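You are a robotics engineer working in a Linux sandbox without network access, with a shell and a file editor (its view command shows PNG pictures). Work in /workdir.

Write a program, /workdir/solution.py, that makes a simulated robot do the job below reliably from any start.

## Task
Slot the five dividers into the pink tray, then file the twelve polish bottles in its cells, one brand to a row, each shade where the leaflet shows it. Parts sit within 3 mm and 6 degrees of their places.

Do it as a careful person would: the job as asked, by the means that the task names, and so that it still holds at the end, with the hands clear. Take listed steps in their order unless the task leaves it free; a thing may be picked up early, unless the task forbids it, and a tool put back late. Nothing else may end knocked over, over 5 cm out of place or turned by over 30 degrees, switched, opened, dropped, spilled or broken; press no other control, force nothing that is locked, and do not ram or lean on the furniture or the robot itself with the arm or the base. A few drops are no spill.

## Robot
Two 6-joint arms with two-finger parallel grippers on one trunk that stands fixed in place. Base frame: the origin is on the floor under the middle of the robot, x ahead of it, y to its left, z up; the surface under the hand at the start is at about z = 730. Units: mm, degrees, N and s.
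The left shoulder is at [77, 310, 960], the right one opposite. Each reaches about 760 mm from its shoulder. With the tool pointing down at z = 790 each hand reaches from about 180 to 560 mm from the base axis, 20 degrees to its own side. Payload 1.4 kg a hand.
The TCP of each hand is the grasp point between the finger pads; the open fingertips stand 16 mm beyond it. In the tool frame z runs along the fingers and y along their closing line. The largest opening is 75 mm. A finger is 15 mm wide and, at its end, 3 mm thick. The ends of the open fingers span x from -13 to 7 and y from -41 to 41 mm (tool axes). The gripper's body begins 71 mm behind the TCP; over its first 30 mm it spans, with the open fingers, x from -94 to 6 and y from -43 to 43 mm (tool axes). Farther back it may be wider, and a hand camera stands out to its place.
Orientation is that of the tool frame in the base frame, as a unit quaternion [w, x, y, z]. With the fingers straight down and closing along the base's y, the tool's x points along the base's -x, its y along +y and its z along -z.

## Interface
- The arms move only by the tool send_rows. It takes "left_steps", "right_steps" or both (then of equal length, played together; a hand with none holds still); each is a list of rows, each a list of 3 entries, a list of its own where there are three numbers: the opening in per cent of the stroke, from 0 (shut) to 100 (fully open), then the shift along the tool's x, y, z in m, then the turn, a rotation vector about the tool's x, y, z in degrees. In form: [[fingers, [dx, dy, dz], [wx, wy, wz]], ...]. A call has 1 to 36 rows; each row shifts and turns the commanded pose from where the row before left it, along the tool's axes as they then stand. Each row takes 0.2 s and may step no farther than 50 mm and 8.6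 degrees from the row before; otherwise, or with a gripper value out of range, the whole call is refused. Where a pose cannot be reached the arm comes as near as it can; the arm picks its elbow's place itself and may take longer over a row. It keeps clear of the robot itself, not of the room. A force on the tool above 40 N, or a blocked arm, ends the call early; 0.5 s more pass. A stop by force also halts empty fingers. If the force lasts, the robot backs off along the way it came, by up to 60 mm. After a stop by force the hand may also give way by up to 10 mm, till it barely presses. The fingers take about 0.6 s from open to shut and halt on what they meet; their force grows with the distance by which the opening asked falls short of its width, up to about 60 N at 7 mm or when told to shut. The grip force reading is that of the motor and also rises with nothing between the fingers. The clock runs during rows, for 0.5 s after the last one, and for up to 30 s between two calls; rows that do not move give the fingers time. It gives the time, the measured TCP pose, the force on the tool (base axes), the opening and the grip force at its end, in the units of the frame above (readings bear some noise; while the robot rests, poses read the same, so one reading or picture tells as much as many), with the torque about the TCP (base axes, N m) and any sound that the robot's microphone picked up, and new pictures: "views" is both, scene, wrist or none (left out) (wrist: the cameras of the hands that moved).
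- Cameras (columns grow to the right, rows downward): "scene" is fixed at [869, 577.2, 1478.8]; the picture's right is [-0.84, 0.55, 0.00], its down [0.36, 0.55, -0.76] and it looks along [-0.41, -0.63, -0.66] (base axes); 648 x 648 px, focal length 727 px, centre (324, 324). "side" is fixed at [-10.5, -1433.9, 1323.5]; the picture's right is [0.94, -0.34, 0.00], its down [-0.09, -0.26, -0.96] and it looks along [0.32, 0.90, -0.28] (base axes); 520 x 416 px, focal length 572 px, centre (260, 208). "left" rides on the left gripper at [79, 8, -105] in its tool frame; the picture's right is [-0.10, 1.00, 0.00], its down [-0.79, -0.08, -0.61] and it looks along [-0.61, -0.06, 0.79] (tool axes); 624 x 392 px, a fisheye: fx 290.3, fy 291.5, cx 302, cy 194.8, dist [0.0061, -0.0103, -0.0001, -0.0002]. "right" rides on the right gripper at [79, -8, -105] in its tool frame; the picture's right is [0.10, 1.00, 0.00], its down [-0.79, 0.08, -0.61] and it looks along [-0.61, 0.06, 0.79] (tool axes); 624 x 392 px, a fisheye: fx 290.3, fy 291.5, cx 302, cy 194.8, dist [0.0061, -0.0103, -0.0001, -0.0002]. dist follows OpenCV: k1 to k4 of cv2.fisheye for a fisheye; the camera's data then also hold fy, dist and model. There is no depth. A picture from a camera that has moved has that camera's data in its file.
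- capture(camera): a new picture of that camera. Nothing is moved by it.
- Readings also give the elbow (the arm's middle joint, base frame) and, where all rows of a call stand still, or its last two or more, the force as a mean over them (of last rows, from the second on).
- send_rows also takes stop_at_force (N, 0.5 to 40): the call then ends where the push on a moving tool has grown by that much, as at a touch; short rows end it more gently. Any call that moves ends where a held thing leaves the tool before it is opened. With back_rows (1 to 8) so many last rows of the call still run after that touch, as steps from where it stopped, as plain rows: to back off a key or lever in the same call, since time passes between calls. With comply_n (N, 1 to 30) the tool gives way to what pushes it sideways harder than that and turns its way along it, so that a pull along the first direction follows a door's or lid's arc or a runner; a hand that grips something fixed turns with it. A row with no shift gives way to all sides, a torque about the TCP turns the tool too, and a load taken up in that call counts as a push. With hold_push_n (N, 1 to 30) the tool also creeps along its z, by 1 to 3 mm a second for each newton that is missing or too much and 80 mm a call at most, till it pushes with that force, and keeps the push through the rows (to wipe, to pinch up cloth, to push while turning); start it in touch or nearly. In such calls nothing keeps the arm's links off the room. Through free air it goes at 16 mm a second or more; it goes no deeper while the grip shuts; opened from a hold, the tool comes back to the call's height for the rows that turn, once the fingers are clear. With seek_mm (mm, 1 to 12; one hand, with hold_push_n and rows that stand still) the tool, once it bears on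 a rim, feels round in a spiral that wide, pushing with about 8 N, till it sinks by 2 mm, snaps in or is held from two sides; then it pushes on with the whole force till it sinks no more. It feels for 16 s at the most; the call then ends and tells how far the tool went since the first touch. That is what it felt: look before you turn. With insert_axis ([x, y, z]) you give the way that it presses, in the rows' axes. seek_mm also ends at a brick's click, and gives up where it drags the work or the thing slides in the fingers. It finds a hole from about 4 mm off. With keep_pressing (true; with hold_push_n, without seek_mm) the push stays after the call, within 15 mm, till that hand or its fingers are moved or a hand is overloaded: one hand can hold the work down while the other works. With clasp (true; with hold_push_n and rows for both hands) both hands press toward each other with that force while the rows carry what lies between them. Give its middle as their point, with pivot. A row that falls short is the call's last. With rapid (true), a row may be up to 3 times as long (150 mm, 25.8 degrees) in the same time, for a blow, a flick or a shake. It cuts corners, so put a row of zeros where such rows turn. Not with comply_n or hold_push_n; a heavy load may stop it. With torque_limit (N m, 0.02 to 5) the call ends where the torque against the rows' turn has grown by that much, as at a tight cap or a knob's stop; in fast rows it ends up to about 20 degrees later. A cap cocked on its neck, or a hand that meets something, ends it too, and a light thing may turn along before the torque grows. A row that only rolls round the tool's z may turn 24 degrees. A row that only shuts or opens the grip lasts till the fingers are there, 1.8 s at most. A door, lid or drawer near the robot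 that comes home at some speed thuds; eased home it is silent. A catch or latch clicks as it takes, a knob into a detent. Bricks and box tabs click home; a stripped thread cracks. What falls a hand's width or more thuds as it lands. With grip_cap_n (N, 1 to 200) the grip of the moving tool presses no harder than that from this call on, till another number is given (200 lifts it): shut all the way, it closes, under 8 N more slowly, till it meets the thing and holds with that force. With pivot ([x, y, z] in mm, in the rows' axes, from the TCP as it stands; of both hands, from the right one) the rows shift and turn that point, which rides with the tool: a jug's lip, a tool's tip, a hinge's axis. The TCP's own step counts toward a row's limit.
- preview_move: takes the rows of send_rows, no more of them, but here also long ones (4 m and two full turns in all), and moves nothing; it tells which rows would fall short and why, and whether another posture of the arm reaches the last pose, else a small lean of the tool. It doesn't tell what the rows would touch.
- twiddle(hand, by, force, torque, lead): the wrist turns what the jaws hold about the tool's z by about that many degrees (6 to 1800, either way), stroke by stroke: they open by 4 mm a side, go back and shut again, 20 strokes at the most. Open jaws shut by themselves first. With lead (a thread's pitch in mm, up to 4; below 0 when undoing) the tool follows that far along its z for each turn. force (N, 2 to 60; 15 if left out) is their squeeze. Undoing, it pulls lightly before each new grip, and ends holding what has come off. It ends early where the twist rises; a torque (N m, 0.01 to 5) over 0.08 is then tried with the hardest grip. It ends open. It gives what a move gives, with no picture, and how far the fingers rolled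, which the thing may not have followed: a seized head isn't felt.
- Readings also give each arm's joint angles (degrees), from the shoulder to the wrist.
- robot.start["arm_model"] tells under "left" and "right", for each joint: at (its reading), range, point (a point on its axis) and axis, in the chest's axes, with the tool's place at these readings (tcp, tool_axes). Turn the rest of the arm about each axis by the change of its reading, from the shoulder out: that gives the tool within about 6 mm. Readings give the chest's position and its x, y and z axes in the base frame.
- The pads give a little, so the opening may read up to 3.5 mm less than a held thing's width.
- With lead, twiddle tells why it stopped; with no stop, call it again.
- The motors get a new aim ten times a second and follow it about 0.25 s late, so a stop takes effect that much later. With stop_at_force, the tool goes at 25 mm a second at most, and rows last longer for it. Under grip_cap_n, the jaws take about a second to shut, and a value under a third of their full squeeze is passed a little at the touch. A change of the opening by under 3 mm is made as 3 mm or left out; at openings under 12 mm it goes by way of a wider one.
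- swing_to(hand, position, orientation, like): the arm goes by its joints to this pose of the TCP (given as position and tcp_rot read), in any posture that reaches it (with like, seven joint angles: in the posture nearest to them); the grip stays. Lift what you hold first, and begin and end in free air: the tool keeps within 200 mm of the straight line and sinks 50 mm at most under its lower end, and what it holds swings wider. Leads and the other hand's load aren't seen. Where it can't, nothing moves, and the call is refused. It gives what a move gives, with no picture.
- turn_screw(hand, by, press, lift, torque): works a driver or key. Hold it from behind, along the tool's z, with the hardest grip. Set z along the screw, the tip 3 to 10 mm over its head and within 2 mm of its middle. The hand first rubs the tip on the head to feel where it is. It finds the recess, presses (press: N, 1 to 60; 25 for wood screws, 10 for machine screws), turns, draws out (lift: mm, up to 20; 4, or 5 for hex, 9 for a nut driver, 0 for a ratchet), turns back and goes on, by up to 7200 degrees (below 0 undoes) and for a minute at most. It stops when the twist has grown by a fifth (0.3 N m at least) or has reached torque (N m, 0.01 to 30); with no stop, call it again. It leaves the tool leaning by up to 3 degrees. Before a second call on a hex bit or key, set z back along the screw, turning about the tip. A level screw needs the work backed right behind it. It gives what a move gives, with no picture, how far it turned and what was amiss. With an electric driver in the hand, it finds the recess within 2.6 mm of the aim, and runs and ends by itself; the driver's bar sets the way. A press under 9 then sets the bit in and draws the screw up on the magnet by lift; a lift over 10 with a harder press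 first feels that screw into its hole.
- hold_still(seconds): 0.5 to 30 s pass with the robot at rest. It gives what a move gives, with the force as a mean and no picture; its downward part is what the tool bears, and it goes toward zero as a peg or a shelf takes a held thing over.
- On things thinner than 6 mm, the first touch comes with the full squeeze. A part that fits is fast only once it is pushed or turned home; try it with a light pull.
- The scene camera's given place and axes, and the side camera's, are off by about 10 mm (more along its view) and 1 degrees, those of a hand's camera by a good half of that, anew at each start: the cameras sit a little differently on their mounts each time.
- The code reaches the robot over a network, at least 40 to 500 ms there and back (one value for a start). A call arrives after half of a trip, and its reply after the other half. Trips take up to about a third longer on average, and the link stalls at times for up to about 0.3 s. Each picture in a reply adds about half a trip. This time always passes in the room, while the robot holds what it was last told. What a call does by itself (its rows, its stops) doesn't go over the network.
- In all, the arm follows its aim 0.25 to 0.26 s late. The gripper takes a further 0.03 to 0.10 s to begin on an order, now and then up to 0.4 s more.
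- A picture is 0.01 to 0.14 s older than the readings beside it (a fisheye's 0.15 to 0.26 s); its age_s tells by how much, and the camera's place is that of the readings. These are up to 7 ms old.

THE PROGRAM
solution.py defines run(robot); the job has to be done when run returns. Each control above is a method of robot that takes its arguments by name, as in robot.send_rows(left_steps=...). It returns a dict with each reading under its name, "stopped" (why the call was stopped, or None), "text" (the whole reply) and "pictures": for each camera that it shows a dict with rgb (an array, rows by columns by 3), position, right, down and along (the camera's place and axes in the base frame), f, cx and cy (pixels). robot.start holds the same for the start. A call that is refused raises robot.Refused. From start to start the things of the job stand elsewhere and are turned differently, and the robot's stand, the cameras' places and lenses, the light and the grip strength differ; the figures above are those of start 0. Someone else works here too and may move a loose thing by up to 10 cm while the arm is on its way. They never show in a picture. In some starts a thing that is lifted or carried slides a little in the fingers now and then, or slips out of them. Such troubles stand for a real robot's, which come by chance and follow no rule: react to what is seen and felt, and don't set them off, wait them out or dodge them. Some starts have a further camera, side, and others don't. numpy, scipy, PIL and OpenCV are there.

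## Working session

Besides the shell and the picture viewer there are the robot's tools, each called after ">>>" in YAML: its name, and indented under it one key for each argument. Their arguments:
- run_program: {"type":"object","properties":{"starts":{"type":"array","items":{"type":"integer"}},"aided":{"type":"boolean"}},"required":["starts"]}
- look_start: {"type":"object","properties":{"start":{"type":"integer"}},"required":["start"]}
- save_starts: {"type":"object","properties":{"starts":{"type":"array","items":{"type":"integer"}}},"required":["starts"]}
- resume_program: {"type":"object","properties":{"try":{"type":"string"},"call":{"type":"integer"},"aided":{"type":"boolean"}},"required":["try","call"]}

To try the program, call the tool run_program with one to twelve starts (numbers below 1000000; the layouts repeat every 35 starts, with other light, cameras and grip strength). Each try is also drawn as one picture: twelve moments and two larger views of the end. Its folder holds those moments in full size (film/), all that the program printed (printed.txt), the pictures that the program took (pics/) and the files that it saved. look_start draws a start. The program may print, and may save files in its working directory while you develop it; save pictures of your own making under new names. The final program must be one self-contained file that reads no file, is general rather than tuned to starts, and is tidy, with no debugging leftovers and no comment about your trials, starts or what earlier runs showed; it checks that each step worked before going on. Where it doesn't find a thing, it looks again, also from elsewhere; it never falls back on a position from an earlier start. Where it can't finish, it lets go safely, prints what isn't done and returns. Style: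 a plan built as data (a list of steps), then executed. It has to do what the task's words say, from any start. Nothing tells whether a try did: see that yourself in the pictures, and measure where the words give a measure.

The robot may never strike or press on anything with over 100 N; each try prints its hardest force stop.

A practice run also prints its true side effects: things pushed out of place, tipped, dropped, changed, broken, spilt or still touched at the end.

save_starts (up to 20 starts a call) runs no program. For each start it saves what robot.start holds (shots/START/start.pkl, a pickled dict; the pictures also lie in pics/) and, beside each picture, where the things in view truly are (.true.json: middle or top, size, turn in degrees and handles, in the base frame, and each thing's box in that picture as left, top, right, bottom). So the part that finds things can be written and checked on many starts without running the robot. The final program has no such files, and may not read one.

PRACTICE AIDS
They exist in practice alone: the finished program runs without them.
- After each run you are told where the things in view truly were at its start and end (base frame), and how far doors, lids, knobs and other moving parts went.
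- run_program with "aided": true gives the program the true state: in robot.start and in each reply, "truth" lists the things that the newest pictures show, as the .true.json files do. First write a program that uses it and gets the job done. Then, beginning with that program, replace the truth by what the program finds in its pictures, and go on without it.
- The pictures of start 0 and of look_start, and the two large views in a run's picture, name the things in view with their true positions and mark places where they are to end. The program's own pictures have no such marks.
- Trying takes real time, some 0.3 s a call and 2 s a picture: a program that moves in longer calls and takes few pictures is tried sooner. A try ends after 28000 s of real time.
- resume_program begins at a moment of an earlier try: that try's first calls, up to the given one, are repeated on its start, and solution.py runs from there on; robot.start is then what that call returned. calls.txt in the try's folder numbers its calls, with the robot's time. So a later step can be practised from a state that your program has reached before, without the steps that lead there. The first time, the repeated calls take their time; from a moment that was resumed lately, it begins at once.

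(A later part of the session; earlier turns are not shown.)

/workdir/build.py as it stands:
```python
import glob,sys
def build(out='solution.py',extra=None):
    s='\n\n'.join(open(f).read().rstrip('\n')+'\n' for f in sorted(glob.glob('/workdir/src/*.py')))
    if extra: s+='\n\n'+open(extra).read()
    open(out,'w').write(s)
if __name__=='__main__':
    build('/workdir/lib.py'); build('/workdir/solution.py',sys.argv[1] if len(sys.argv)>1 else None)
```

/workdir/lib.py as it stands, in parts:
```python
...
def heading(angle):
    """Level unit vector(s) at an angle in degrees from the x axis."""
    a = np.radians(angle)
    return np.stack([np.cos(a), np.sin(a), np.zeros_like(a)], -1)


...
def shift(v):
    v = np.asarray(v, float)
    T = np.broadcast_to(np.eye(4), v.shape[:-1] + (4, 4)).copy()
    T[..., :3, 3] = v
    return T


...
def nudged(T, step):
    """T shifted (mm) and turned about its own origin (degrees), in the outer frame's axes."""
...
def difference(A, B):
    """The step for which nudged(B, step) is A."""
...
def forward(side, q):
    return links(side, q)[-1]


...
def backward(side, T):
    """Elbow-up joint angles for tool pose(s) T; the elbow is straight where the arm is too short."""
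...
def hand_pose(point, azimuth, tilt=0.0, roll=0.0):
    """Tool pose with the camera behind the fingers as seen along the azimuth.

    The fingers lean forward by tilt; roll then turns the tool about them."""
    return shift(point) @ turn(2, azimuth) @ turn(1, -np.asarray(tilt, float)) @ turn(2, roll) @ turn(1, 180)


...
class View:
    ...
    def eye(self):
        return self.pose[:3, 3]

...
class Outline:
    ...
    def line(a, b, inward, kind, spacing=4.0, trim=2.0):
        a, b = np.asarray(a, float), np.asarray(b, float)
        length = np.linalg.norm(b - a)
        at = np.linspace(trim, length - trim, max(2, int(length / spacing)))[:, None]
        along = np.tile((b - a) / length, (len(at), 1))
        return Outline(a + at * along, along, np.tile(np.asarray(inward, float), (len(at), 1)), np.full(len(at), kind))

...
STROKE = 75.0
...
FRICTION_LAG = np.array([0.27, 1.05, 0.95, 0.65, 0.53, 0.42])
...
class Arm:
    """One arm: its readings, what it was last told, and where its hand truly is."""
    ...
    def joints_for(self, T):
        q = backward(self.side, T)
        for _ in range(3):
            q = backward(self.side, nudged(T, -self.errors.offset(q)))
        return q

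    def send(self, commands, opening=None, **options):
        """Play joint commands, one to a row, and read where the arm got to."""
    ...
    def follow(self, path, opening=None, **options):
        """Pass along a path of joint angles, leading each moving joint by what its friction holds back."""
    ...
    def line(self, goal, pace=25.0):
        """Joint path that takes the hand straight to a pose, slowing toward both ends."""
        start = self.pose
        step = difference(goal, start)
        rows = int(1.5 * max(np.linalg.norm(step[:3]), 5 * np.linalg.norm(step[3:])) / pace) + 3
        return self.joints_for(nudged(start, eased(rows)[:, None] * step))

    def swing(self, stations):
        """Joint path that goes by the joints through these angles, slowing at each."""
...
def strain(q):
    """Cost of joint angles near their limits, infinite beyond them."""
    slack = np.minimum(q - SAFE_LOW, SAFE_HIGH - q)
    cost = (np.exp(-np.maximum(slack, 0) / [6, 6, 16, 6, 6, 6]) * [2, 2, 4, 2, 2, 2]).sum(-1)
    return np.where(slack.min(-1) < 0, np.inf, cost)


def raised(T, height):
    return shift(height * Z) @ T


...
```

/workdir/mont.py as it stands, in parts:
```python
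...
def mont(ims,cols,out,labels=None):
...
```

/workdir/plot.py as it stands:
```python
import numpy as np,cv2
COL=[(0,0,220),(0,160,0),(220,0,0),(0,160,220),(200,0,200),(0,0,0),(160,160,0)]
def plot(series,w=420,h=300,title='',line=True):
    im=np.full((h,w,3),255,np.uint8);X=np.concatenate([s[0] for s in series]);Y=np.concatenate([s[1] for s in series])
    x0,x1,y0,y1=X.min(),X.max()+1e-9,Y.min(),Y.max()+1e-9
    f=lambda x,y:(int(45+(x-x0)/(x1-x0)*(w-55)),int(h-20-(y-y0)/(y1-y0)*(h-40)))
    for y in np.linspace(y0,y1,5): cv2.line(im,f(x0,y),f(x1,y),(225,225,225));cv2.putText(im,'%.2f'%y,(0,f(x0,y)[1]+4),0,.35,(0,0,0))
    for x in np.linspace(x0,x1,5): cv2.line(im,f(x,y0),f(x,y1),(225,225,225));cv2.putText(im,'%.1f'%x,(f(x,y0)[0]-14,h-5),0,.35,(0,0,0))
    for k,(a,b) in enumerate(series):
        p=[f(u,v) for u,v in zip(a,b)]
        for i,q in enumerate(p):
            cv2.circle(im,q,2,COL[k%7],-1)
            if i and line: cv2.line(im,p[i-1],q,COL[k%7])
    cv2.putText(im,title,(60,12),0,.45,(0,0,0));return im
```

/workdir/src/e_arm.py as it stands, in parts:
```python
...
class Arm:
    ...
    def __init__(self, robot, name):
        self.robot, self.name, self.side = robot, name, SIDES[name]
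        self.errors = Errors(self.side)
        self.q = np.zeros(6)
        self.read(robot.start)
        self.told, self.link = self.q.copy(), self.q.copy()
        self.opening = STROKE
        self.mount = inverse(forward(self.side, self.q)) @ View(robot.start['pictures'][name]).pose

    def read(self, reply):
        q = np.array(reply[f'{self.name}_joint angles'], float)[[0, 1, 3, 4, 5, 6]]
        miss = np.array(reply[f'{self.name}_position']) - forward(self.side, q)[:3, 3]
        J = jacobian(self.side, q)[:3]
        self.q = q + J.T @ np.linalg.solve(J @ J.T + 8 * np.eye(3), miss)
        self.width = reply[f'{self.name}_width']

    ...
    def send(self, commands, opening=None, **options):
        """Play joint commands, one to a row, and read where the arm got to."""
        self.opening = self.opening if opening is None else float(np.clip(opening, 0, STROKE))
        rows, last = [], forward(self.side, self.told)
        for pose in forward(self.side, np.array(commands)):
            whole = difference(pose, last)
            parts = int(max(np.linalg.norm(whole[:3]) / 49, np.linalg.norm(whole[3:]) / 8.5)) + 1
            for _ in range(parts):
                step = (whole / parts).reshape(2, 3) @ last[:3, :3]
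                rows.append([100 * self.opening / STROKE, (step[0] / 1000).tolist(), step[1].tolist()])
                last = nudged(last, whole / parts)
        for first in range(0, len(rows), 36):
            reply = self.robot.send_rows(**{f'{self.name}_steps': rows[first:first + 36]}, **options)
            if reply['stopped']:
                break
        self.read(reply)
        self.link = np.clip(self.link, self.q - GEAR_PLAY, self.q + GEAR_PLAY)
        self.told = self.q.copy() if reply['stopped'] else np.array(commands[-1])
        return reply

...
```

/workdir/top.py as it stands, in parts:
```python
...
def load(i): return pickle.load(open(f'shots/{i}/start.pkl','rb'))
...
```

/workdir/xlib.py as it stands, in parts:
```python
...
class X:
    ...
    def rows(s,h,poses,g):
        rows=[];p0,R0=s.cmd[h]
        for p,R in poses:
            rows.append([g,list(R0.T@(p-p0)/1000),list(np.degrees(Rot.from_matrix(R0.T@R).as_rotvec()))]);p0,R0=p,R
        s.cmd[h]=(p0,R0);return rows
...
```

```bash
cd /workdir && cat > t22.py <<'E'
import pickle,numpy as np
from plot import *;from mont import mont
ims=[]
L=pickle.load(open(f'runs/012_start4/log.pkl','rb'))
for q0,j,o in L:
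    n=np.arange(len(o));k=[1,1.4,1.4,.35,.2,.2][j]
    ims.append(plot([(n,o[:,0]),(n,o[:,1+j]),(n,-(o[:,7+j]-o[0,7+j])/k),(n,o[:,0]-o[:,1+j])],w=520,h=330,title=f'J{j+1} cmd red, act green, torque blue, lag orange'))
mont(ims,3,'v/a.png')
E
python3 t22.py
```

```text
(no output)
```

View /workdir/v/a.png

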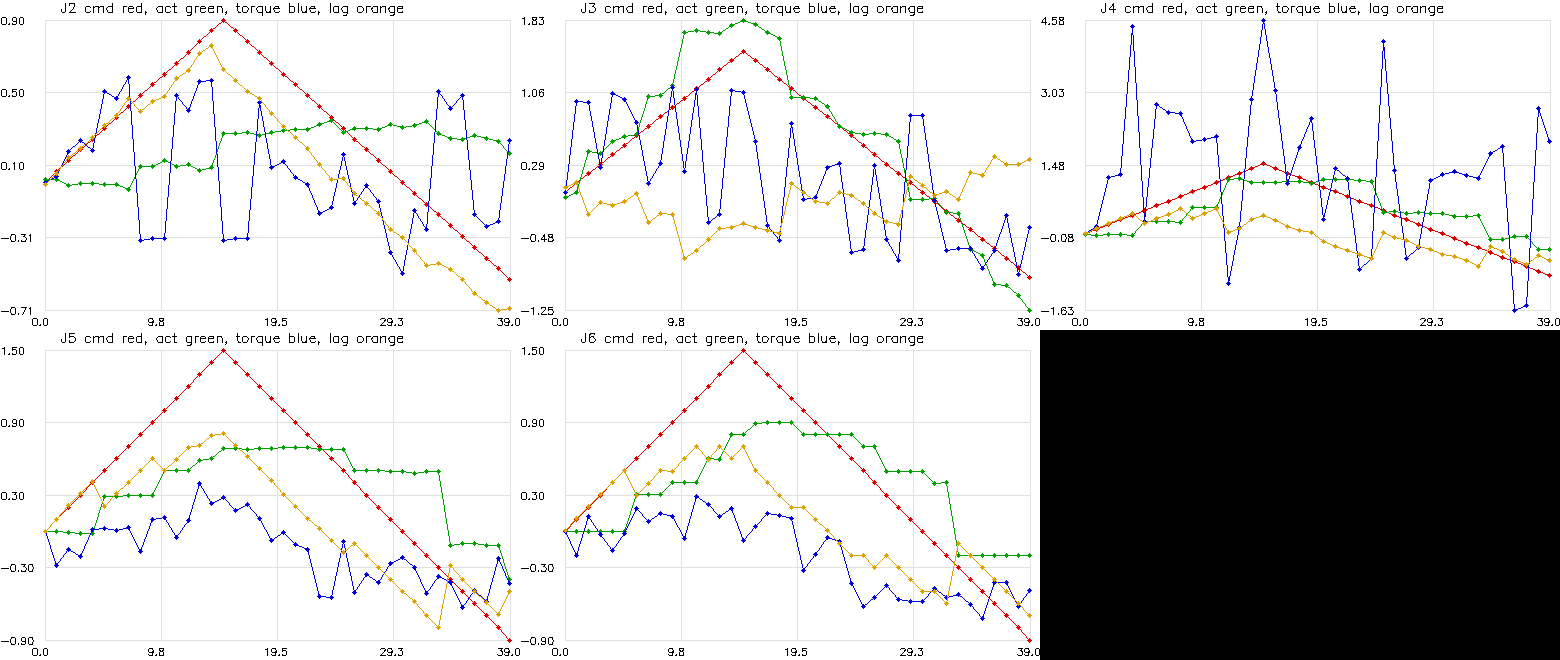

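```bash
cd /workdir && cat > x_fric.py <<'E'
import sys,pickle;sys.path.insert(0,'/workdir')
np.set_printoptions(precision=2,suppress=True,linewidth=200)
def run(robot):
    a=Arm(robot,'right');L=[]
    q0=backward(1,hand_pose([480,-60,880],20,15));a.send(a.swing([q0])+[q0]*3)
    e=np.eye(6)
    for j,step in [(2,.2),(4,.15),(3,.15)]:
      for w in(0,.5,4):
        a.send([q0]);out=[]
        for s in np.r_[np.arange(0,13),np.arange(11,-10,-1)]*step:
            c=q0+s*e[j];r=a.send([c+e[5]*w*k for k in(1,-1,1,-1)]+[c] if w else [c])
            out.append(np.r_[s,a.q-q0])
        L.append((w,j,np.array(out)))
    pickle.dump(L,open('log.pkl','wb'))
    print(robot.preview_move(right_steps=[[100,[0,0,.001],[0,.3,0]]])['text'])
E
python3 build.py x_fric.py
```

```text
(no output)
```

>>> run_program:
  starts: [4]
  aided: true

```text
start 4: the program ran to its end; ended at 471 s after 317 calls; force stops 0; side effects: none; picture: runs/013_start4/film.png
truly, at the start (base frame, mm): long divider middle [270.0, 20.0, 749.0], turned -90.0 degrees; long divider middle [307.0, 20.0, 749.0], turned -90.0 degrees; short divider middle [257.0, -150.0, 749.0], turned -90.0 degrees; short divider middle [290.0, -150.0, 749.0], turned -90.0 degrees; short divider middle [323.0, -150.0, 749.0], turned -90.0 degrees; polish bottle middle [440.0, -230.0, 776.0], turned -90.0 degrees; polish bottle middle [516.0, 86.0, 776.0], turned 31.0 degrees; polish bottle middle [441.0, -318.0, 776.0], turned -104.0 degrees; polish bottle middle [510.0, 153.0, 776.0], turned -39.0 degrees; polish bottle middle [370.0, 100.0, 778.0], turned -104.0 degrees; polish bottle middle [302.0, -351.0, 778.0], turned -53.0 degrees; polish bottle middle [533.0, 216.0, 778.0],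 turned 22.0 degrees; polish bottle middle [491.0, -411.0, 742.0], turned -180.0 degrees; polish bottle middle [615.0, -322.0, 743.0], turned -155.0 degrees; polish bottle middle [391.0, 157.0, 772.0], turned 72.0 degrees; polish bottle middle [536.0, -239.0, 772.0], turned -38.0 degrees
truly, at the end (base frame, mm): long divider middle [270.0, 20.0, 749.0], turned -90.0 degrees; long divider middle [307.0, 20.0, 749.0], turned -90.0 degrees; short divider middle [257.0, -150.0, 749.0], turned -90.0 degrees; short divider middle [290.0, -150.0, 749.0], turned -90.0 degrees; short divider middle [323.0, -150.0, 749.0], turned -90.0 degrees; polish bottle middle [440.0, -230.0, 776.0], turned -90.0 degrees; polish bottle middle [516.0, 86.0, 776.0], turned 31.0 degrees; polish bottle middle [441.0, -318.0, 776.0], turned -104.0 degrees; polish bottle middle [510.0, 153.0, 776.0], turned -39.0 degrees; polish bottle middle [370.0, 100.0, 778.0], turned -104.0 degrees; polish bottle middle [302.0, -351.0, 778.0], turned -53.0 degrees; polish bottle middle [533.0, 216.0, 778.0], turned 22.0 degrees; polish bottle middle [491.0, -411.0, 742.0], turned -180.0 degrees; polish bottle middle [615.0, -322.0, 743.0], turned -155.0 degrees; polish bottle middle [391.0, 157.0, 772.0], turned 72.0 degrees; polish bottle middle [536.0, -239.0, 772.0], turned -38.0 degrees
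every row is in reach
```

```bash
cd /workdir && cat > t22.py <<'E'
import pickle,numpy as np
from plot import *;from mont import mont
ims=[]
L=pickle.load(open(f'runs/013_start4/log.pkl','rb'))
for w,j,o in L:
    n=np.arange(len(o))
    ims.append(plot([(n,o[:,0]),(n,o[:,1+j]),(n,o[:,1+{2:3,4:0,3:2}[j]])],w=480,h=280,title=f'J{j+1} wiggle {w}: cmd red, act green, neighbour blue'))
mont(ims,3,'v/a.png')
E
python3 t22.py
```

```text
(no output)
```

View /workdir/v/a.png

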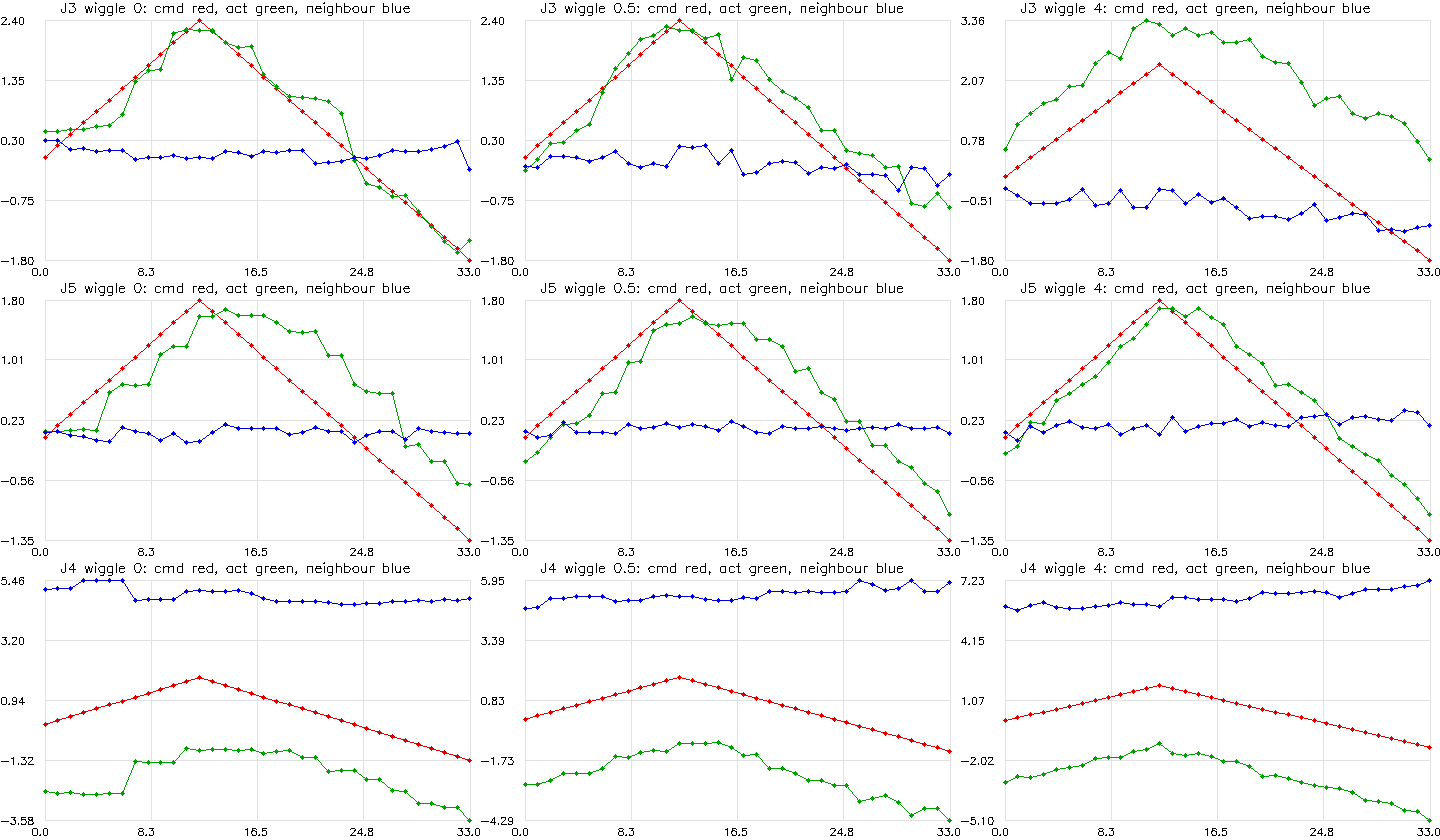

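```bash
cd /workdir && sed -n '75,77p' runs/013_start4/calls.txt | cut -c1-700; python3 - <<'E'
import pickle
from lib import *
np.set_printoptions(precision=2,suppress=True,linewidth=200)
L=pickle.load(open('runs/013_start4/log.pkl','rb'))
q0=backward(1,hand_pose([480,-60,880],20,15));e=np.eye(6)
from scipy.spatial.transform import Rotation as Rot
def sim(dp,dr):
    told=q0.copy();C=forward(1,q0);out=[]
    def send(cs):
        nonlocal told,C
        last=forward(1,told)
        for c in cs:
            P=forward(1,c);st=difference(P,last).reshape(2,3)@last[:3,:3];last=P
            M=shift(np.round(st[0]/dp)*dp);M[:3,:3]=Rot.from_rotvec(np.round(st[1]/dr)*dr,degrees=True).as_matrix();C=C@M
        told=cs[-1]
    for j,step in [(2,.2),(4,.15),(3,.15)]:
      for w in(0,.5,4):
        send([q0])
        for s in np.r_[np.arange(0,13),np.arange(11,-10,-1)]*step:
            c=q0+s*e[j];send([c+e[5]*w*k for k in(1,-1,1,-1)]+[c] if w else [c])
        out.append(backward(1,C)-c)
    return np.array(out)
obs=np.array([o[-1,1:]-o[-1,0]*e[j] for w,j,o in L]);print(obs)
for dp in(1e-6,.01,.1,.5,1):
    print(dp,[round(float(np.sqrt(((sim(dp,dr)-obs)**2).mean())),2) for dr in(1e-6,.001,.01,.1)])
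E
```

```text
75 104.8 s send_rows
76 106.5 s send_rows
77 108.2 s send_rows
[[-0.   -0.26  0.34 -0.21 -0.13 -0.02]
 [ 0.04 -0.2   0.91 -0.31 -0.01 -0.13]
 [ 0.15 -0.68  2.16 -1.07  0.08 -0.13]
 [ 0.05 -0.78  2.55 -1.28  0.73  0.07]
 [ 0.05 -1.23  3.57 -1.89  0.33 -0.13]
 [ 0.15 -1.86  5.12 -2.53  0.33 -0.03]
 [ 0.27 -2.06  4.76 -2.23 -0.12  0.27]
 [ 0.25 -2.38  5.84 -2.94 -0.02  0.17]
 [ 0.63 -2.87  7.23 -3.75  0.09  0.47]]
1e-06 [2.05, 2.05, 1.91, 2.63]
0.01 [2.32, 2.32, 2.18, 2.89]
0.1 [0.27, 0.27, 0.29, 1.09]
0.5 [1.33, 1.33, 1.26, 1.63]
1 [14.86, 14.86, 14.94, 14.68]
```

```bash
cd /workdir
python3 - <<'E'
s=open('src/e_arm.py').read()
a=s.index("        rows, last = [], forward");b=s.index("        for first in range")
s=s[:a]+'''        rows = []
        for pose in forward(self.side, np.array(commands)):
            whole = difference(pose, self.told)
            for parts in range(int(max(np.linalg.norm(whole[:3]) / 49, np.linalg.norm(whole[3:]) / 8.5)) + 1, 0, -1):
                along, about = (difference(pose, self.told) / parts).reshape(2, 3) @ self.told[:3, :3]
                along, about = along.round(1), about.round(2)
                rows.append([100 * self.opening / STROKE, (along / 1000).tolist(), about.tolist()])
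                self.told = self.told @ nudged(np.eye(4), np.r_[along, about])
'''+s[b:]
s=s.replace("self.told, self.link = self.q.copy(), self.q.copy()","self.told, self.link = forward(self.side, self.q), self.q.copy()")
s=s.replace("""        self.told = self.q.copy() if reply['stopped'] else np.array(commands[-1])
""","""        if reply['stopped']:
            self.told = forward(self.side, self.q)
""")
open('src/e_arm.py','w').write(s)
E
cat > x_fric.py <<'E'
import sys,pickle;sys.path.insert(0,'/workdir')
from scipy.spatial.transform import Rotation as Rot
np.set_printoptions(precision=2,suppress=True,linewidth=200)
def run(robot):
    a=Arm(robot,'right');L=[];e=np.eye(6)
    print('start',a.q,forward(1,a.q)[:3,3]);qs=a.q.copy()
    def centre(q0):
        out=[]
        for sg in(1,-1,1,-1):
            a.send([q0-sg*3]*2);a.send([q0-sg*k+e[5]*.0 for k in(2.2,1.5,.8,0)]);out.append(q0-a.q)
        o=np.array(out);print(' centre',o.mean(0),'half',(o[::2]-o[1::2]).mean(0)/2,'sd',(o[:2]-o[2:]).std(0))
    Q=[backward(1,hand_pose(p,az,t)) for p,az,t in(([480,-60,880],20,15),([300,-100,850],80,5))]
    for q0 in Q: a.send(a.swing([q0]));centre(q0)
    T=forward(1,Q[1]);r=robot.swing_to(hand='right',position=T[:3,3].tolist(),orientation=np.roll(Rot.from_matrix(T[:3,:3]).as_quat(),1).tolist());print(r['text'][-200:]);a.read(r);a.told=T
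    for q0 in Q[::-1]: a.send(a.swing([q0]));centre(q0)
    for j,step in [(2,.2),(4,.15),(3,.15),(0,.08),(1,.25)]:
      for w in(0,.5):
        a.send([q0]);out=[]
        for s in np.r_[np.arange(0,13),np.arange(11,-10,-1)]*step:
            c=q0+s*e[j];r=a.send([c+e[5]*w*k for k in(1,-1)]+[c] if w else [c])
            out.append(np.r_[s,a.q-q0])
        L.append((w,j,np.array(out)))
    pickle.dump(L,open('log.pkl','wb'))
E
python3 build.py x_fric.py
```

```text
(no output)
```

>>> run_program:
  starts: [4,24]
  aided: true

```text
start 4: the program crashed; ended at 29 s after 19 calls; force stops 0; side effects: none; picture: runs/014_start4/film.png
truly, at the start (base frame, mm): long divider middle [270.0, 20.0, 749.0], turned -90.0 degrees; long divider middle [307.0, 20.0, 749.0], turned -90.0 degrees; short divider middle [257.0, -150.0, 749.0], turned -90.0 degrees; short divider middle [290.0, -150.0, 749.0], turned -90.0 degrees; short divider middle [323.0, -150.0, 749.0], turned -90.0 degrees; polish bottle middle [440.0, -230.0, 776.0], turned -90.0 degrees; polish bottle middle [516.0, 86.0, 776.0], turned 31.0 degrees; polish bottle middle [441.0, -318.0, 776.0], turned -104.0 degrees; polish bottle middle [510.0, 153.0, 776.0], turned -39.0 degrees; polish bottle middle [370.0, 100.0, 778.0], turned -104.0 degrees; polish bottle middle [302.0, -351.0, 778.0], turned -53.0 degrees; polish bottle middle [533.0, 216.0, 778.0], turned 22.0 degrees; polish bottle middle [491.0, -411.0, 742.0], turned -180.0 degrees; polish bottle middle [615.0, -322.0, 743.0], turned -155.0 degrees; polish bottle middle [391.0, 157.0, 772.0], turned 72.0 degrees; polish bottle middle [536.0, -239.0, 772.0], turned -38.0 degrees
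truly, at the end (base frame, mm): long divider middle [270.0, 20.0, 749.0], turned -90.0 degrees; long divider middle [307.0, 20.0, 749.0], turned -90.0 degrees; short divider middle [257.0, -150.0, 749.0], turned -90.0 degrees; short divider middle [290.0, -150.0, 749.0], turned -90.0 degrees; short divider middle [323.0, -150.0, 749.0], turned -90.0 degrees; polish bottle middle [440.0, -230.0, 776.0], turned -90.0 degrees; polish bottle middle [516.0, 86.0, 776.0], turned 31.0 degrees; polish bottle middle [441.0, -318.0, 776.0], turned -104.0 degrees; polish bottle middle [510.0, 153.0, 776.0], turned -39.0 degrees; polish bottle middle [370.0, 100.0, 778.0], turned -104.0 degrees; polish bottle middle [302.0, -351.0, 778.0], turned -53.0 degrees; polish bottle middle [533.0, 216.0, 778.0], turned 22.0 degrees; polish bottle middle [491.0, -411.0, 742.0], turned -180.0 degrees; polish bottle middle [615.0, -322.0, 743.0], turned -155.0 degrees; polish bottle middle [391.0, 157.0, 772.0], turned 72.0 degrees; polish bottle middle [536.0, -239.0, 772.0], turned -38.0 degrees
start [ 8.76  3.38 96.42 79.83 89.43  8.69] [ 301.14 -254.42 1000.47]
 centre [ 0.07 -0.22  0.08 -0.05  0.07  0.  ] half [0.22 0.91 0.56 0.49 0.6  0.43] sd [0.07 0.09 0.21 0.12 0.11 0.05]
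 centre [ 10.76 -16.65  33.73  -4.57  -5.25 -30.35] half [-0.33 -0.32  0.33 -1.06 -0.1  -0.2 ] sd [1.21 2.37 1.29 2.97 0.39 1.2 ]
Traceback (most recent call last):
  File "solution.py", line 1036, in run
    T=forward(1,Q[1]);r=robot.swing_to(hand='right',position=T[:3,3].tolist(),orientation=np.roll(Rot.from_matrix(T[:3,:3]).as_quat(),1).tolist());print(r['text'][-200:]);a.read(r);a.told=T
                        ~~~~~~~~~~~~~~^^^^^^^^^^^^^^^^^^^^^^^^^^^^^^^^^^^^^^^^^^^^^^^^^^^^^^^^^^^^^^^^^^^^^^^^^^^^^^^^^^^^^^^^^^^^^^^^^^^^^^^^^^^^
Refused: it found no way there; nothing moved

start 24: the program ran to its end; ended at 510 s after 387 calls; force stops 0; side effects: none; picture: runs/014_start24/film.png
truly, at the start (base frame, mm): long divider middle [320.0, 120.0, 749.0], turned -90.0 degrees; long divider middle [357.0, 120.0, 749.0], turned -90.0 degrees; short divider middle [307.0, -50.0, 749.0], turned -90.0 degrees; short divider middle [340.0, -50.0, 749.0], turned -90.0 degrees; short divider middle [373.0, -50.0, 749.0], turned -90.0 degrees; polish bottle middle [498.0, -226.0, 776.0], turned 119.0 degrees; polish bottle middle [584.0, 176.0, 776.0], turned -50.0 degrees; polish bottle middle [644.0, -138.0, 770.0], turned -58.0 degrees; polish bottle middle [497.0, 314.0, 776.0], turned 113.0 degrees; polish bottle middle [456.0, 173.0, 778.0], turned 28.0 degrees; polish bottle middle [425.0, -250.0, 778.0], turned -48.0 degrees; polish bottle middle [594.0, 252.0, 778.0], turned -146.0 degrees; polish bottle middle [610.0, -314.0, 772.0], turned 69.0 degrees; polish bottle middle [577.0, -226.0, 772.0], turned -166.0 degrees; polish bottle middle [377.0, 264.0, 772.0], turned 48.0 degrees; polish bottle middle [589.0, -129.0, 772.0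], turned 100.0 degrees
truly, at the end (base frame, mm): long divider middle [320.0, 120.0, 749.0], turned -90.0 degrees; long divider middle [357.0, 120.0, 749.0], turned -90.0 degrees; short divider middle [307.0, -50.0, 749.0], turned -90.0 degrees; short divider middle [340.0, -50.0, 749.0], turned -90.0 degrees; short divider middle [373.0, -50.0, 749.0], turned -90.0 degrees; polish bottle middle [498.0, -226.0, 776.0], turned 119.0 degrees; polish bottle middle [584.0, 176.0, 776.0], turned -50.0 degrees; polish bottle middle [644.0, -138.0, 770.0], turned -58.0 degrees; polish bottle middle [497.0, 314.0, 776.0], turned 113.0 degrees; polish bottle middle [456.0, 173.0, 778.0], turned 28.0 degrees; polish bottle middle [425.0, -250.0, 778.0], turned -48.0 degrees; polish bottle middle [594.0, 252.0, 778.0], turned -146.0 degrees; polish bottle middle [610.0, -314.0, 772.0], turned 69.0 degrees; polish bottle middle [577.0, -226.0, 772.0], turned -166.0 degrees; polish bottle middle [377.0, 264.0, 772.0], turned 48.0 degrees; polish bottle middle [589.0, -129.0, 772.0], turned 100.0 degrees
start [-35.25  24.06  80.74  74.17  91.08 -35.1 ] [ 327.91 -524.12  956.05]
 centre [-0.05 -0.53  0.48 -0.26 -0.13 -0.05] half [0.27 1.17 0.27 0.58 0.51 0.32] sd [0.11 0.01 0.24 0.09 0.   0.25]
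 centre [-0.04 -0.12 -0.06  0.   -0.05 -0.03] half [0.28 0.83 0.39 0.57 0.55 0.37] sd [0.14 0.07 0.14 0.14 0.11 0.05]
0
right_joint angles: [43.5, 20.1, 0.0, 112.6, 45.3, 87.7, -36.3]
right_elbow: [140.2, -224.1, 1207.9]
chest position: [0.0, 0.0, 960.1]
chest axes: [[1.0, 0.0, 0.0], [0.0, 1.0, 0.0], [0.0, 0.0, 1.0]]
 centre [ 0.06 -0.1  -0.09 -0.02  0.03 -0.01] half [0.27 0.75 0.44 0.36 0.53 0.5 ] sd [0.06 0.1  0.   0.05 0.14 0.  ]
 centre [-0.05 -0.05 -0.37  0.05 -0.12 -0.04] half [0.26 1.12 0.28 0.49 0.58 0.37] sd [0.07 0.26 0.27 0.3  0.14 0.15]
```

```bash
cd /workdir && cat > t22.py <<'E'
import pickle,numpy as np
from plot import *;from mont import mont
ims=[]
LL=[pickle.load(open(f'runs/014_start{s}/log.pkl','rb')) for s in(4,24)]
for k,(w,j,o) in enumerate(LL[0]):
    n=np.arange(len(o))
    ims.append(plot([(n,o[:,0]),(n,o[:,1+j]),(n,LL[1][k][2][:,1+j])],w=380,h=280,title=f'J{j+1} wiggle {w}: cmd red'))
mont(ims,4,'v/a.png')
E
python3 t22.py
```

```text
Traceback (most recent call last):
  File "/workdir/t22.py", line 4, in <module>
    LL=[pickle.load(open(f'runs/014_start{s}/log.pkl','rb')) for s in(4,24)]
                    ~~~~^^^^^^^^^^^^^^^^^^^^^^^^^^^^^^^^^^^
FileNotFoundError: [Errno 2] No such file or directory: 'runs/014_start4/log.pkl'
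```

View /workdir/v/a.png

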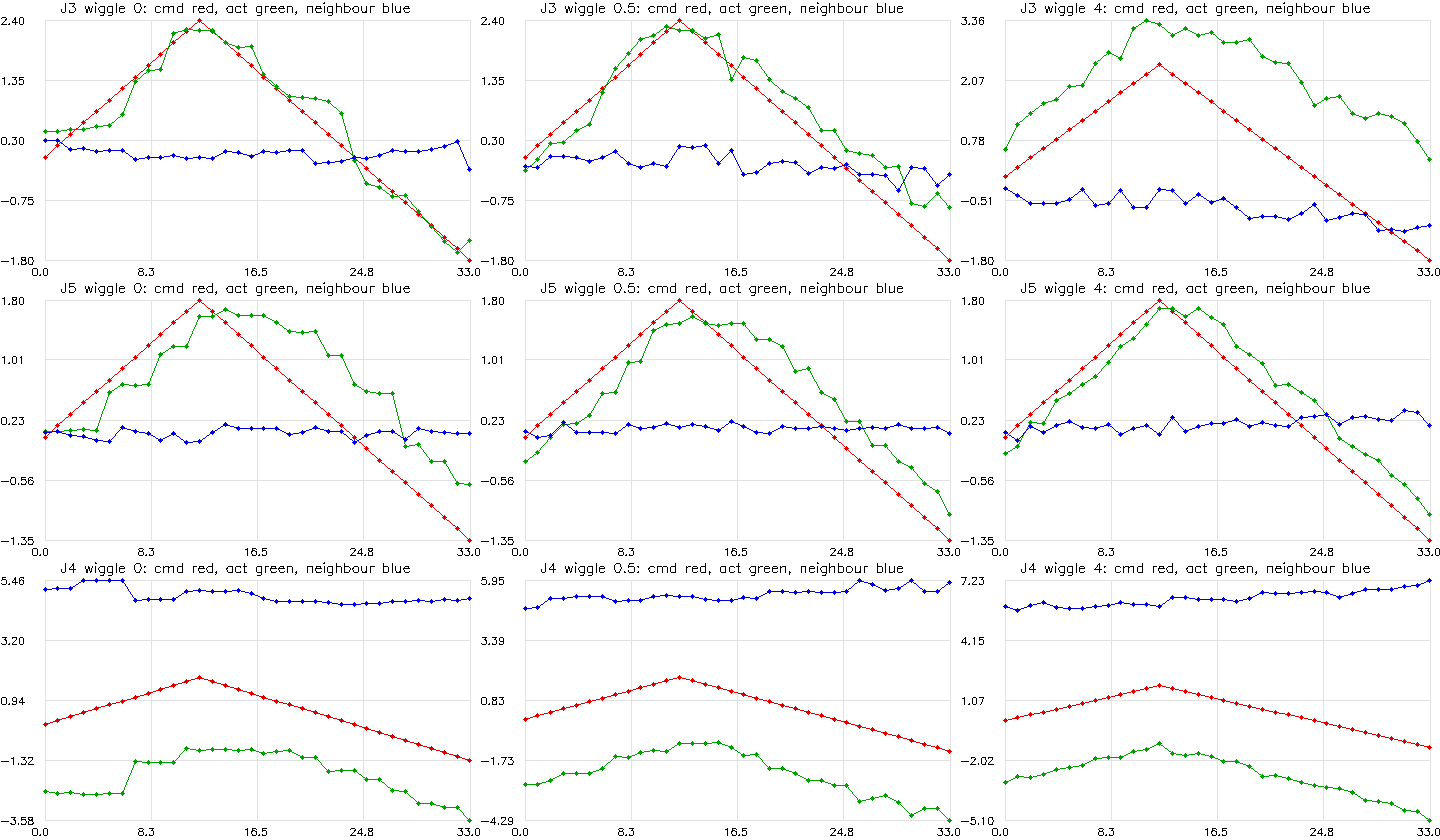

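```bash
cd /workdir && sed -i 's/for s in(4,24)/for s in(24,24)/' t22.py && python3 t22.py
```

```text
(no output)
```

View /workdir/v/a.png

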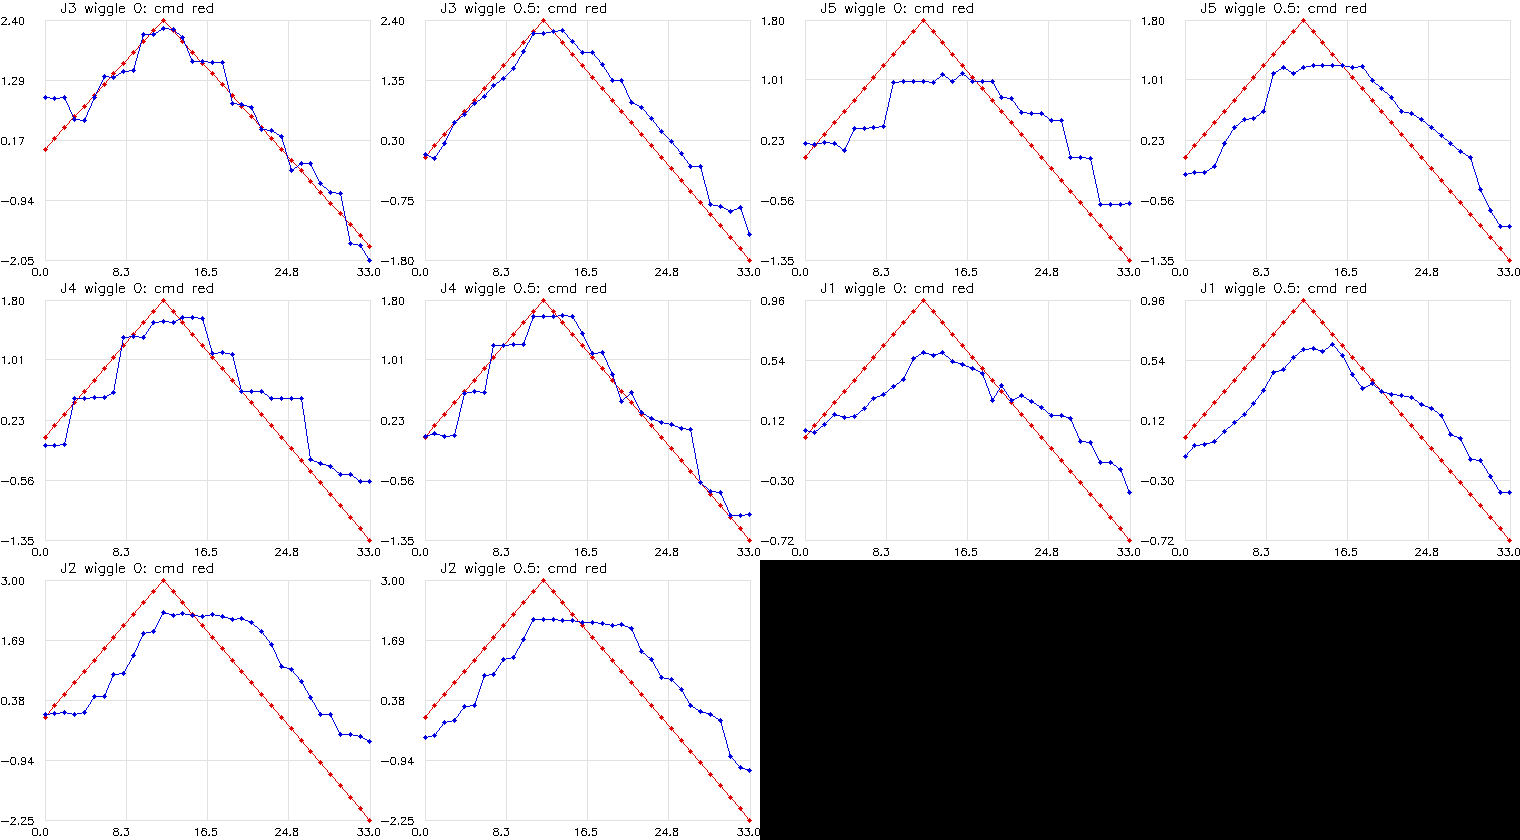

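```bash
cd /workdir
cat > x_fric.py <<'E'
import sys,pickle;sys.path.insert(0,'/workdir')
from scipy.spatial.transform import Rotation as Rot
np.set_printoptions(precision=2,suppress=True,linewidth=200)
def sync(robot,a,T):
    r=robot.swing_to(hand=a.name,position=T[:3,3].tolist(),orientation=np.roll(Rot.from_matrix(T[:3,:3]).as_quat(),1).tolist());a.read(r);a.told=T;a.link=a.q.copy()
def run(robot):
    FRICTION_LAG[:]=[0.27,0.95,0.4,0.5,0.53,0.42]
    b=Arm(robot,'left');sync(robot,b,hand_pose([260,420,960],0))
    a=Arm(robot,'right');sync(robot,a,hand_pose([300,-300,960],0));L=[];e=np.eye(6)
    rng=np.random.default_rng(int(abs(a.q[0]*1000)))
    send=a.send;W=[0]
    def wsend(c,o=None,**k):
        c=np.array(c);n=len(c);c[:-1,5]+=W[0]*(-1.)**np.arange(n-1);a.lastc=c[-1];return send(c,o,**k)
    a.send=wsend
    for it in range(12):
        while 1:
            p=np.array([rng.uniform(330,560),rng.uniform(-150,100),870]);T=hand_pose(p,rng.uniform(-10,100),rng.uniform(0,30))
            if np.isfinite(strain(backward(1,np.array([T,raised(T,30)])))).all(): break
        for name,pace,w in(('eased',3,0),('eased w',3,.5),('flat',5,0),('flat w',5,.5),('eased W',3,1.),('slow w',1.5,.5)):
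            W[0]=0;a.follow(a.swing([backward(1,nudged(raised(T,25),np.r_[rng.normal(0,2,3),rng.normal(0,.3,3)]))]));W[0]=w
            for h in(0,-10):
                G=raised(T,h);l0=a.link.copy()
                if 'flat' in name:
                    s=a.pose;d=difference(G,s);n=int(np.linalg.norm(d[:3])/pace)+1;path=a.joints_for(nudged(s,(np.arange(1,n+1)/n)[:,None]*d))
                else: path=a.line(G,pace)
                a.follow(path);u=heading(a.q[0]);d=difference(a.pose,G)
                L.append(dict(name=name,h=h,q=a.q,l0=l0,goal=path[-1],link=a.link,cmd=a.lastc,err=np.r_[d[:3]@u,d[:3]@np.cross(Z,u),d[2],d[5]]))
    pickle.dump(L,open('log.pkl','wb'))
E
python3 build.py x_fric.py
```

```text
(no output)
```

>>> run_program:
  starts: [4,24,7]
  aided: true

```text
start 4: the program ran to its end; ended at 568 s after 218 calls; force stops 0; side effects: none; picture: runs/015_start4/film.png
truly, at the start (base frame, mm): long divider middle [270.0, 20.0, 749.0], turned -90.0 degrees; long divider middle [307.0, 20.0, 749.0], turned -90.0 degrees; short divider middle [257.0, -150.0, 749.0], turned -90.0 degrees; short divider middle [290.0, -150.0, 749.0], turned -90.0 degrees; short divider middle [323.0, -150.0, 749.0], turned -90.0 degrees; polish bottle middle [440.0, -230.0, 776.0], turned -90.0 degrees; polish bottle middle [516.0, 86.0, 776.0], turned 31.0 degrees; polish bottle middle [441.0, -318.0, 776.0], turned -104.0 degrees; polish bottle middle [510.0, 153.0, 776.0], turned -39.0 degrees; polish bottle middle [370.0, 100.0, 778.0], turned -104.0 degrees; polish bottle middle [302.0, -351.0, 778.0], turned -53.0 degrees; polish bottle middle [533.0, 216.0, 778.0], turned 22.0 degrees; polish bottle middle [491.0, -411.0,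 742.0], turned -180.0 degrees; polish bottle middle [615.0, -322.0, 743.0], turned -155.0 degrees; polish bottle middle [391.0, 157.0, 772.0], turned 72.0 degrees; polish bottle middle [536.0, -239.0, 772.0], turned -38.0 degrees
truly, at the end (base frame, mm): long divider middle [270.0, 20.0, 749.0], turned -90.0 degrees; long divider middle [307.0, 20.0, 749.0], turned -90.0 degrees; short divider middle [257.0, -150.0, 749.0], turned -90.0 degrees; short divider middle [290.0, -150.0, 749.0], turned -90.0 degrees; short divider middle [323.0, -150.0, 749.0], turned -90.0 degrees; polish bottle middle [440.0, -230.0, 776.0], turned -90.0 degrees; polish bottle middle [516.0, 86.0, 776.0], turned 31.0 degrees; polish bottle middle [441.0, -318.0, 776.0], turned -104.0 degrees; polish bottle middle [510.0, 153.0, 776.0], turned -39.0 degrees; polish bottle middle [370.0, 100.0, 778.0], turned -104.0 degrees; polish bottle middle [302.0, -351.0, 778.0], turned -53.0 degrees; polish bottle middle [533.0, 216.0, 778.0], turned 22.0 degrees; polish bottle middle [491.0, -411.0, 742.0], turned -180.0 degrees; polish bottle middle [615.0, -322.0, 743.0], turned -155.0 degrees; polish bottle middle [391.0, 157.0, 772.0], turned 72.0 degrees; polish bottle middle [536.0, -239.0, 772.0], turned -38.0 degrees

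start 24: the program ran to its end; ended at 605 s after 218 calls; force stops 0; side effects: none; picture: runs/015_start24/film.png
truly, at the start (base frame, mm): long divider middle [320.0, 120.0, 749.0], turned -90.0 degrees; long divider middle [357.0, 120.0, 749.0], turned -90.0 degrees; short divider middle [307.0, -50.0, 749.0], turned -90.0 degrees; short divider middle [340.0, -50.0, 749.0], turned -90.0 degrees; short divider middle [373.0, -50.0, 749.0], turned -90.0 degrees; polish bottle middle [498.0, -226.0, 776.0], turned 119.0 degrees; polish bottle middle [584.0, 176.0, 776.0], turned -50.0 degrees; polish bottle middle [644.0, -138.0, 770.0], turned -58.0 degrees; polish bottle middle [497.0, 314.0, 776.0], turned 113.0 degrees; polish bottle middle [456.0, 173.0, 778.0], turned 28.0 degrees; polish bottle middle [425.0, -250.0, 778.0], turned -48.0 degrees; polish bottle middle [594.0, 252.0, 778.0], turned -146.0 degrees; polish bottle middle [610.0, -314.0, 772.0], turned 69.0 degrees; polish bottle middle [577.0, -226.0, 772.0], turned -166.0 degrees; polish bottle middle [377.0, 264.0, 772.0], turned 48.0 degrees; polish bottle middle [589.0, -129.0, 772.0], turned 100.0 degrees
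truly, at the end (base frame, mm): long divider middle [320.0, 120.0, 749.0], turned -90.0 degrees; long divider middle [357.0, 120.0, 749.0], turned -90.0 degrees; short divider middle [307.0, -50.0, 749.0], turned -90.0 degrees; short divider middle [340.0, -50.0, 749.0], turned -90.0 degrees; short divider middle [373.0, -50.0, 749.0], turned -90.0 degrees; polish bottle middle [498.0, -226.0, 776.0], turned 119.0 degrees; polish bottle middle [584.0, 176.0, 776.0], turned -50.0 degrees; polish bottle middle [644.0, -138.0, 770.0], turned -58.0 degrees; polish bottle middle [497.0, 314.0, 776.0], turned 113.0 degrees; polish bottle middle [456.0, 173.0, 778.0], turned 28.0 degrees; polish bottle middle [425.0, -250.0, 778.0], turned -48.0 degrees; polish bottle middle [594.0, 252.0, 778.0], turned -146.0 degrees; polish bottle middle [610.0, -314.0, 772.0], turned 69.0 degrees; polish bottle middle [577.0, -226.0, 772.0], turned -166.0 degrees; polish bottle middle [377.0, 264.0, 772.0], turned 48.0 degrees; polish bottle middle [589.0, -129.0, 772.0], turned 100.0 degrees

start 7: the program ran to its end; ended at 533 s after 218 calls; force stops 0; side effects: none; picture: runs/015_start7/film.png
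truly, at the start (base frame, mm): long divider middle [370.0, 120.0, 749.0], turned -90.0 degrees; long divider middle [407.0, 120.0, 749.0], turned -90.0 degrees; short divider middle [357.0, -50.0, 749.0], turned -90.0 degrees; short divider middle [390.0, -50.0, 749.0], turned -90.0 degrees; short divider middle [423.0, -50.0, 749.0], turned -90.0 degrees; polish bottle middle [540.0, -130.0, 776.0], turned -90.0 degrees; polish bottle middle [498.0, 206.0, 776.0], turned -135.0 degrees; polish bottle middle [640.0, -120.0, 776.0], turned -90.0 degrees; polish bottle middle [540.0, 275.0, 776.0], turned -76.0 degrees; polish bottle middle [525.0, 151.0, 778.0], turned -93.0 degrees; polish bottle middle [428.0, -223.0, 778.0], turned 31.0 degrees; polish bottle middle [610.0, 275.0, 778.0], turned -104.0 degrees; polish bottle middle [419.0, -142.0, 778.0], turned 35.0 degrees; polish bottle middle [704.0, -219.0, 743.0], turned -114.0 degrees; polish bottle middle [431.0, 291.0, 772.0], turned 57.0 degrees; polish bottle middle [595.0, -112.0, 772.0], turned 154.0 degrees
truly, at the end (base frame, mm): long divider middle [370.0, 120.0, 749.0], turned -90.0 degrees; long divider middle [407.0, 120.0, 749.0], turned -90.0 degrees; short divider middle [357.0, -50.0, 749.0], turned -90.0 degrees; short divider middle [390.0, -50.0, 749.0], turned -90.0 degrees; short divider middle [423.0, -50.0, 749.0], turned -90.0 degrees; polish bottle middle [540.0, -130.0, 776.0], turned -90.0 degrees; polish bottle middle [498.0, 206.0, 776.0], turned -135.0 degrees; polish bottle middle [640.0, -120.0, 776.0], turned -90.0 degrees; polish bottle middle [540.0, 275.0, 776.0], turned -76.0 degrees; polish bottle middle [525.0, 151.0, 778.0], turned -93.0 degrees; polish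 bottle middle [428.0, -223.0, 778.0], turned 31.0 degrees; polish bottle middle [610.0, 275.0, 778.0], turned -104.0 degrees; polish bottle middle [419.0, -142.0, 778.0], turned 35.0 degrees; polish bottle middle [704.0, -219.0, 743.0], turned -114.0 degrees; polish bottle middle [431.0, 291.0, 772.0], turned 57.0 degrees; polish bottle middle [595.0, -112.0, 772.0], turned 154.0 degrees
```

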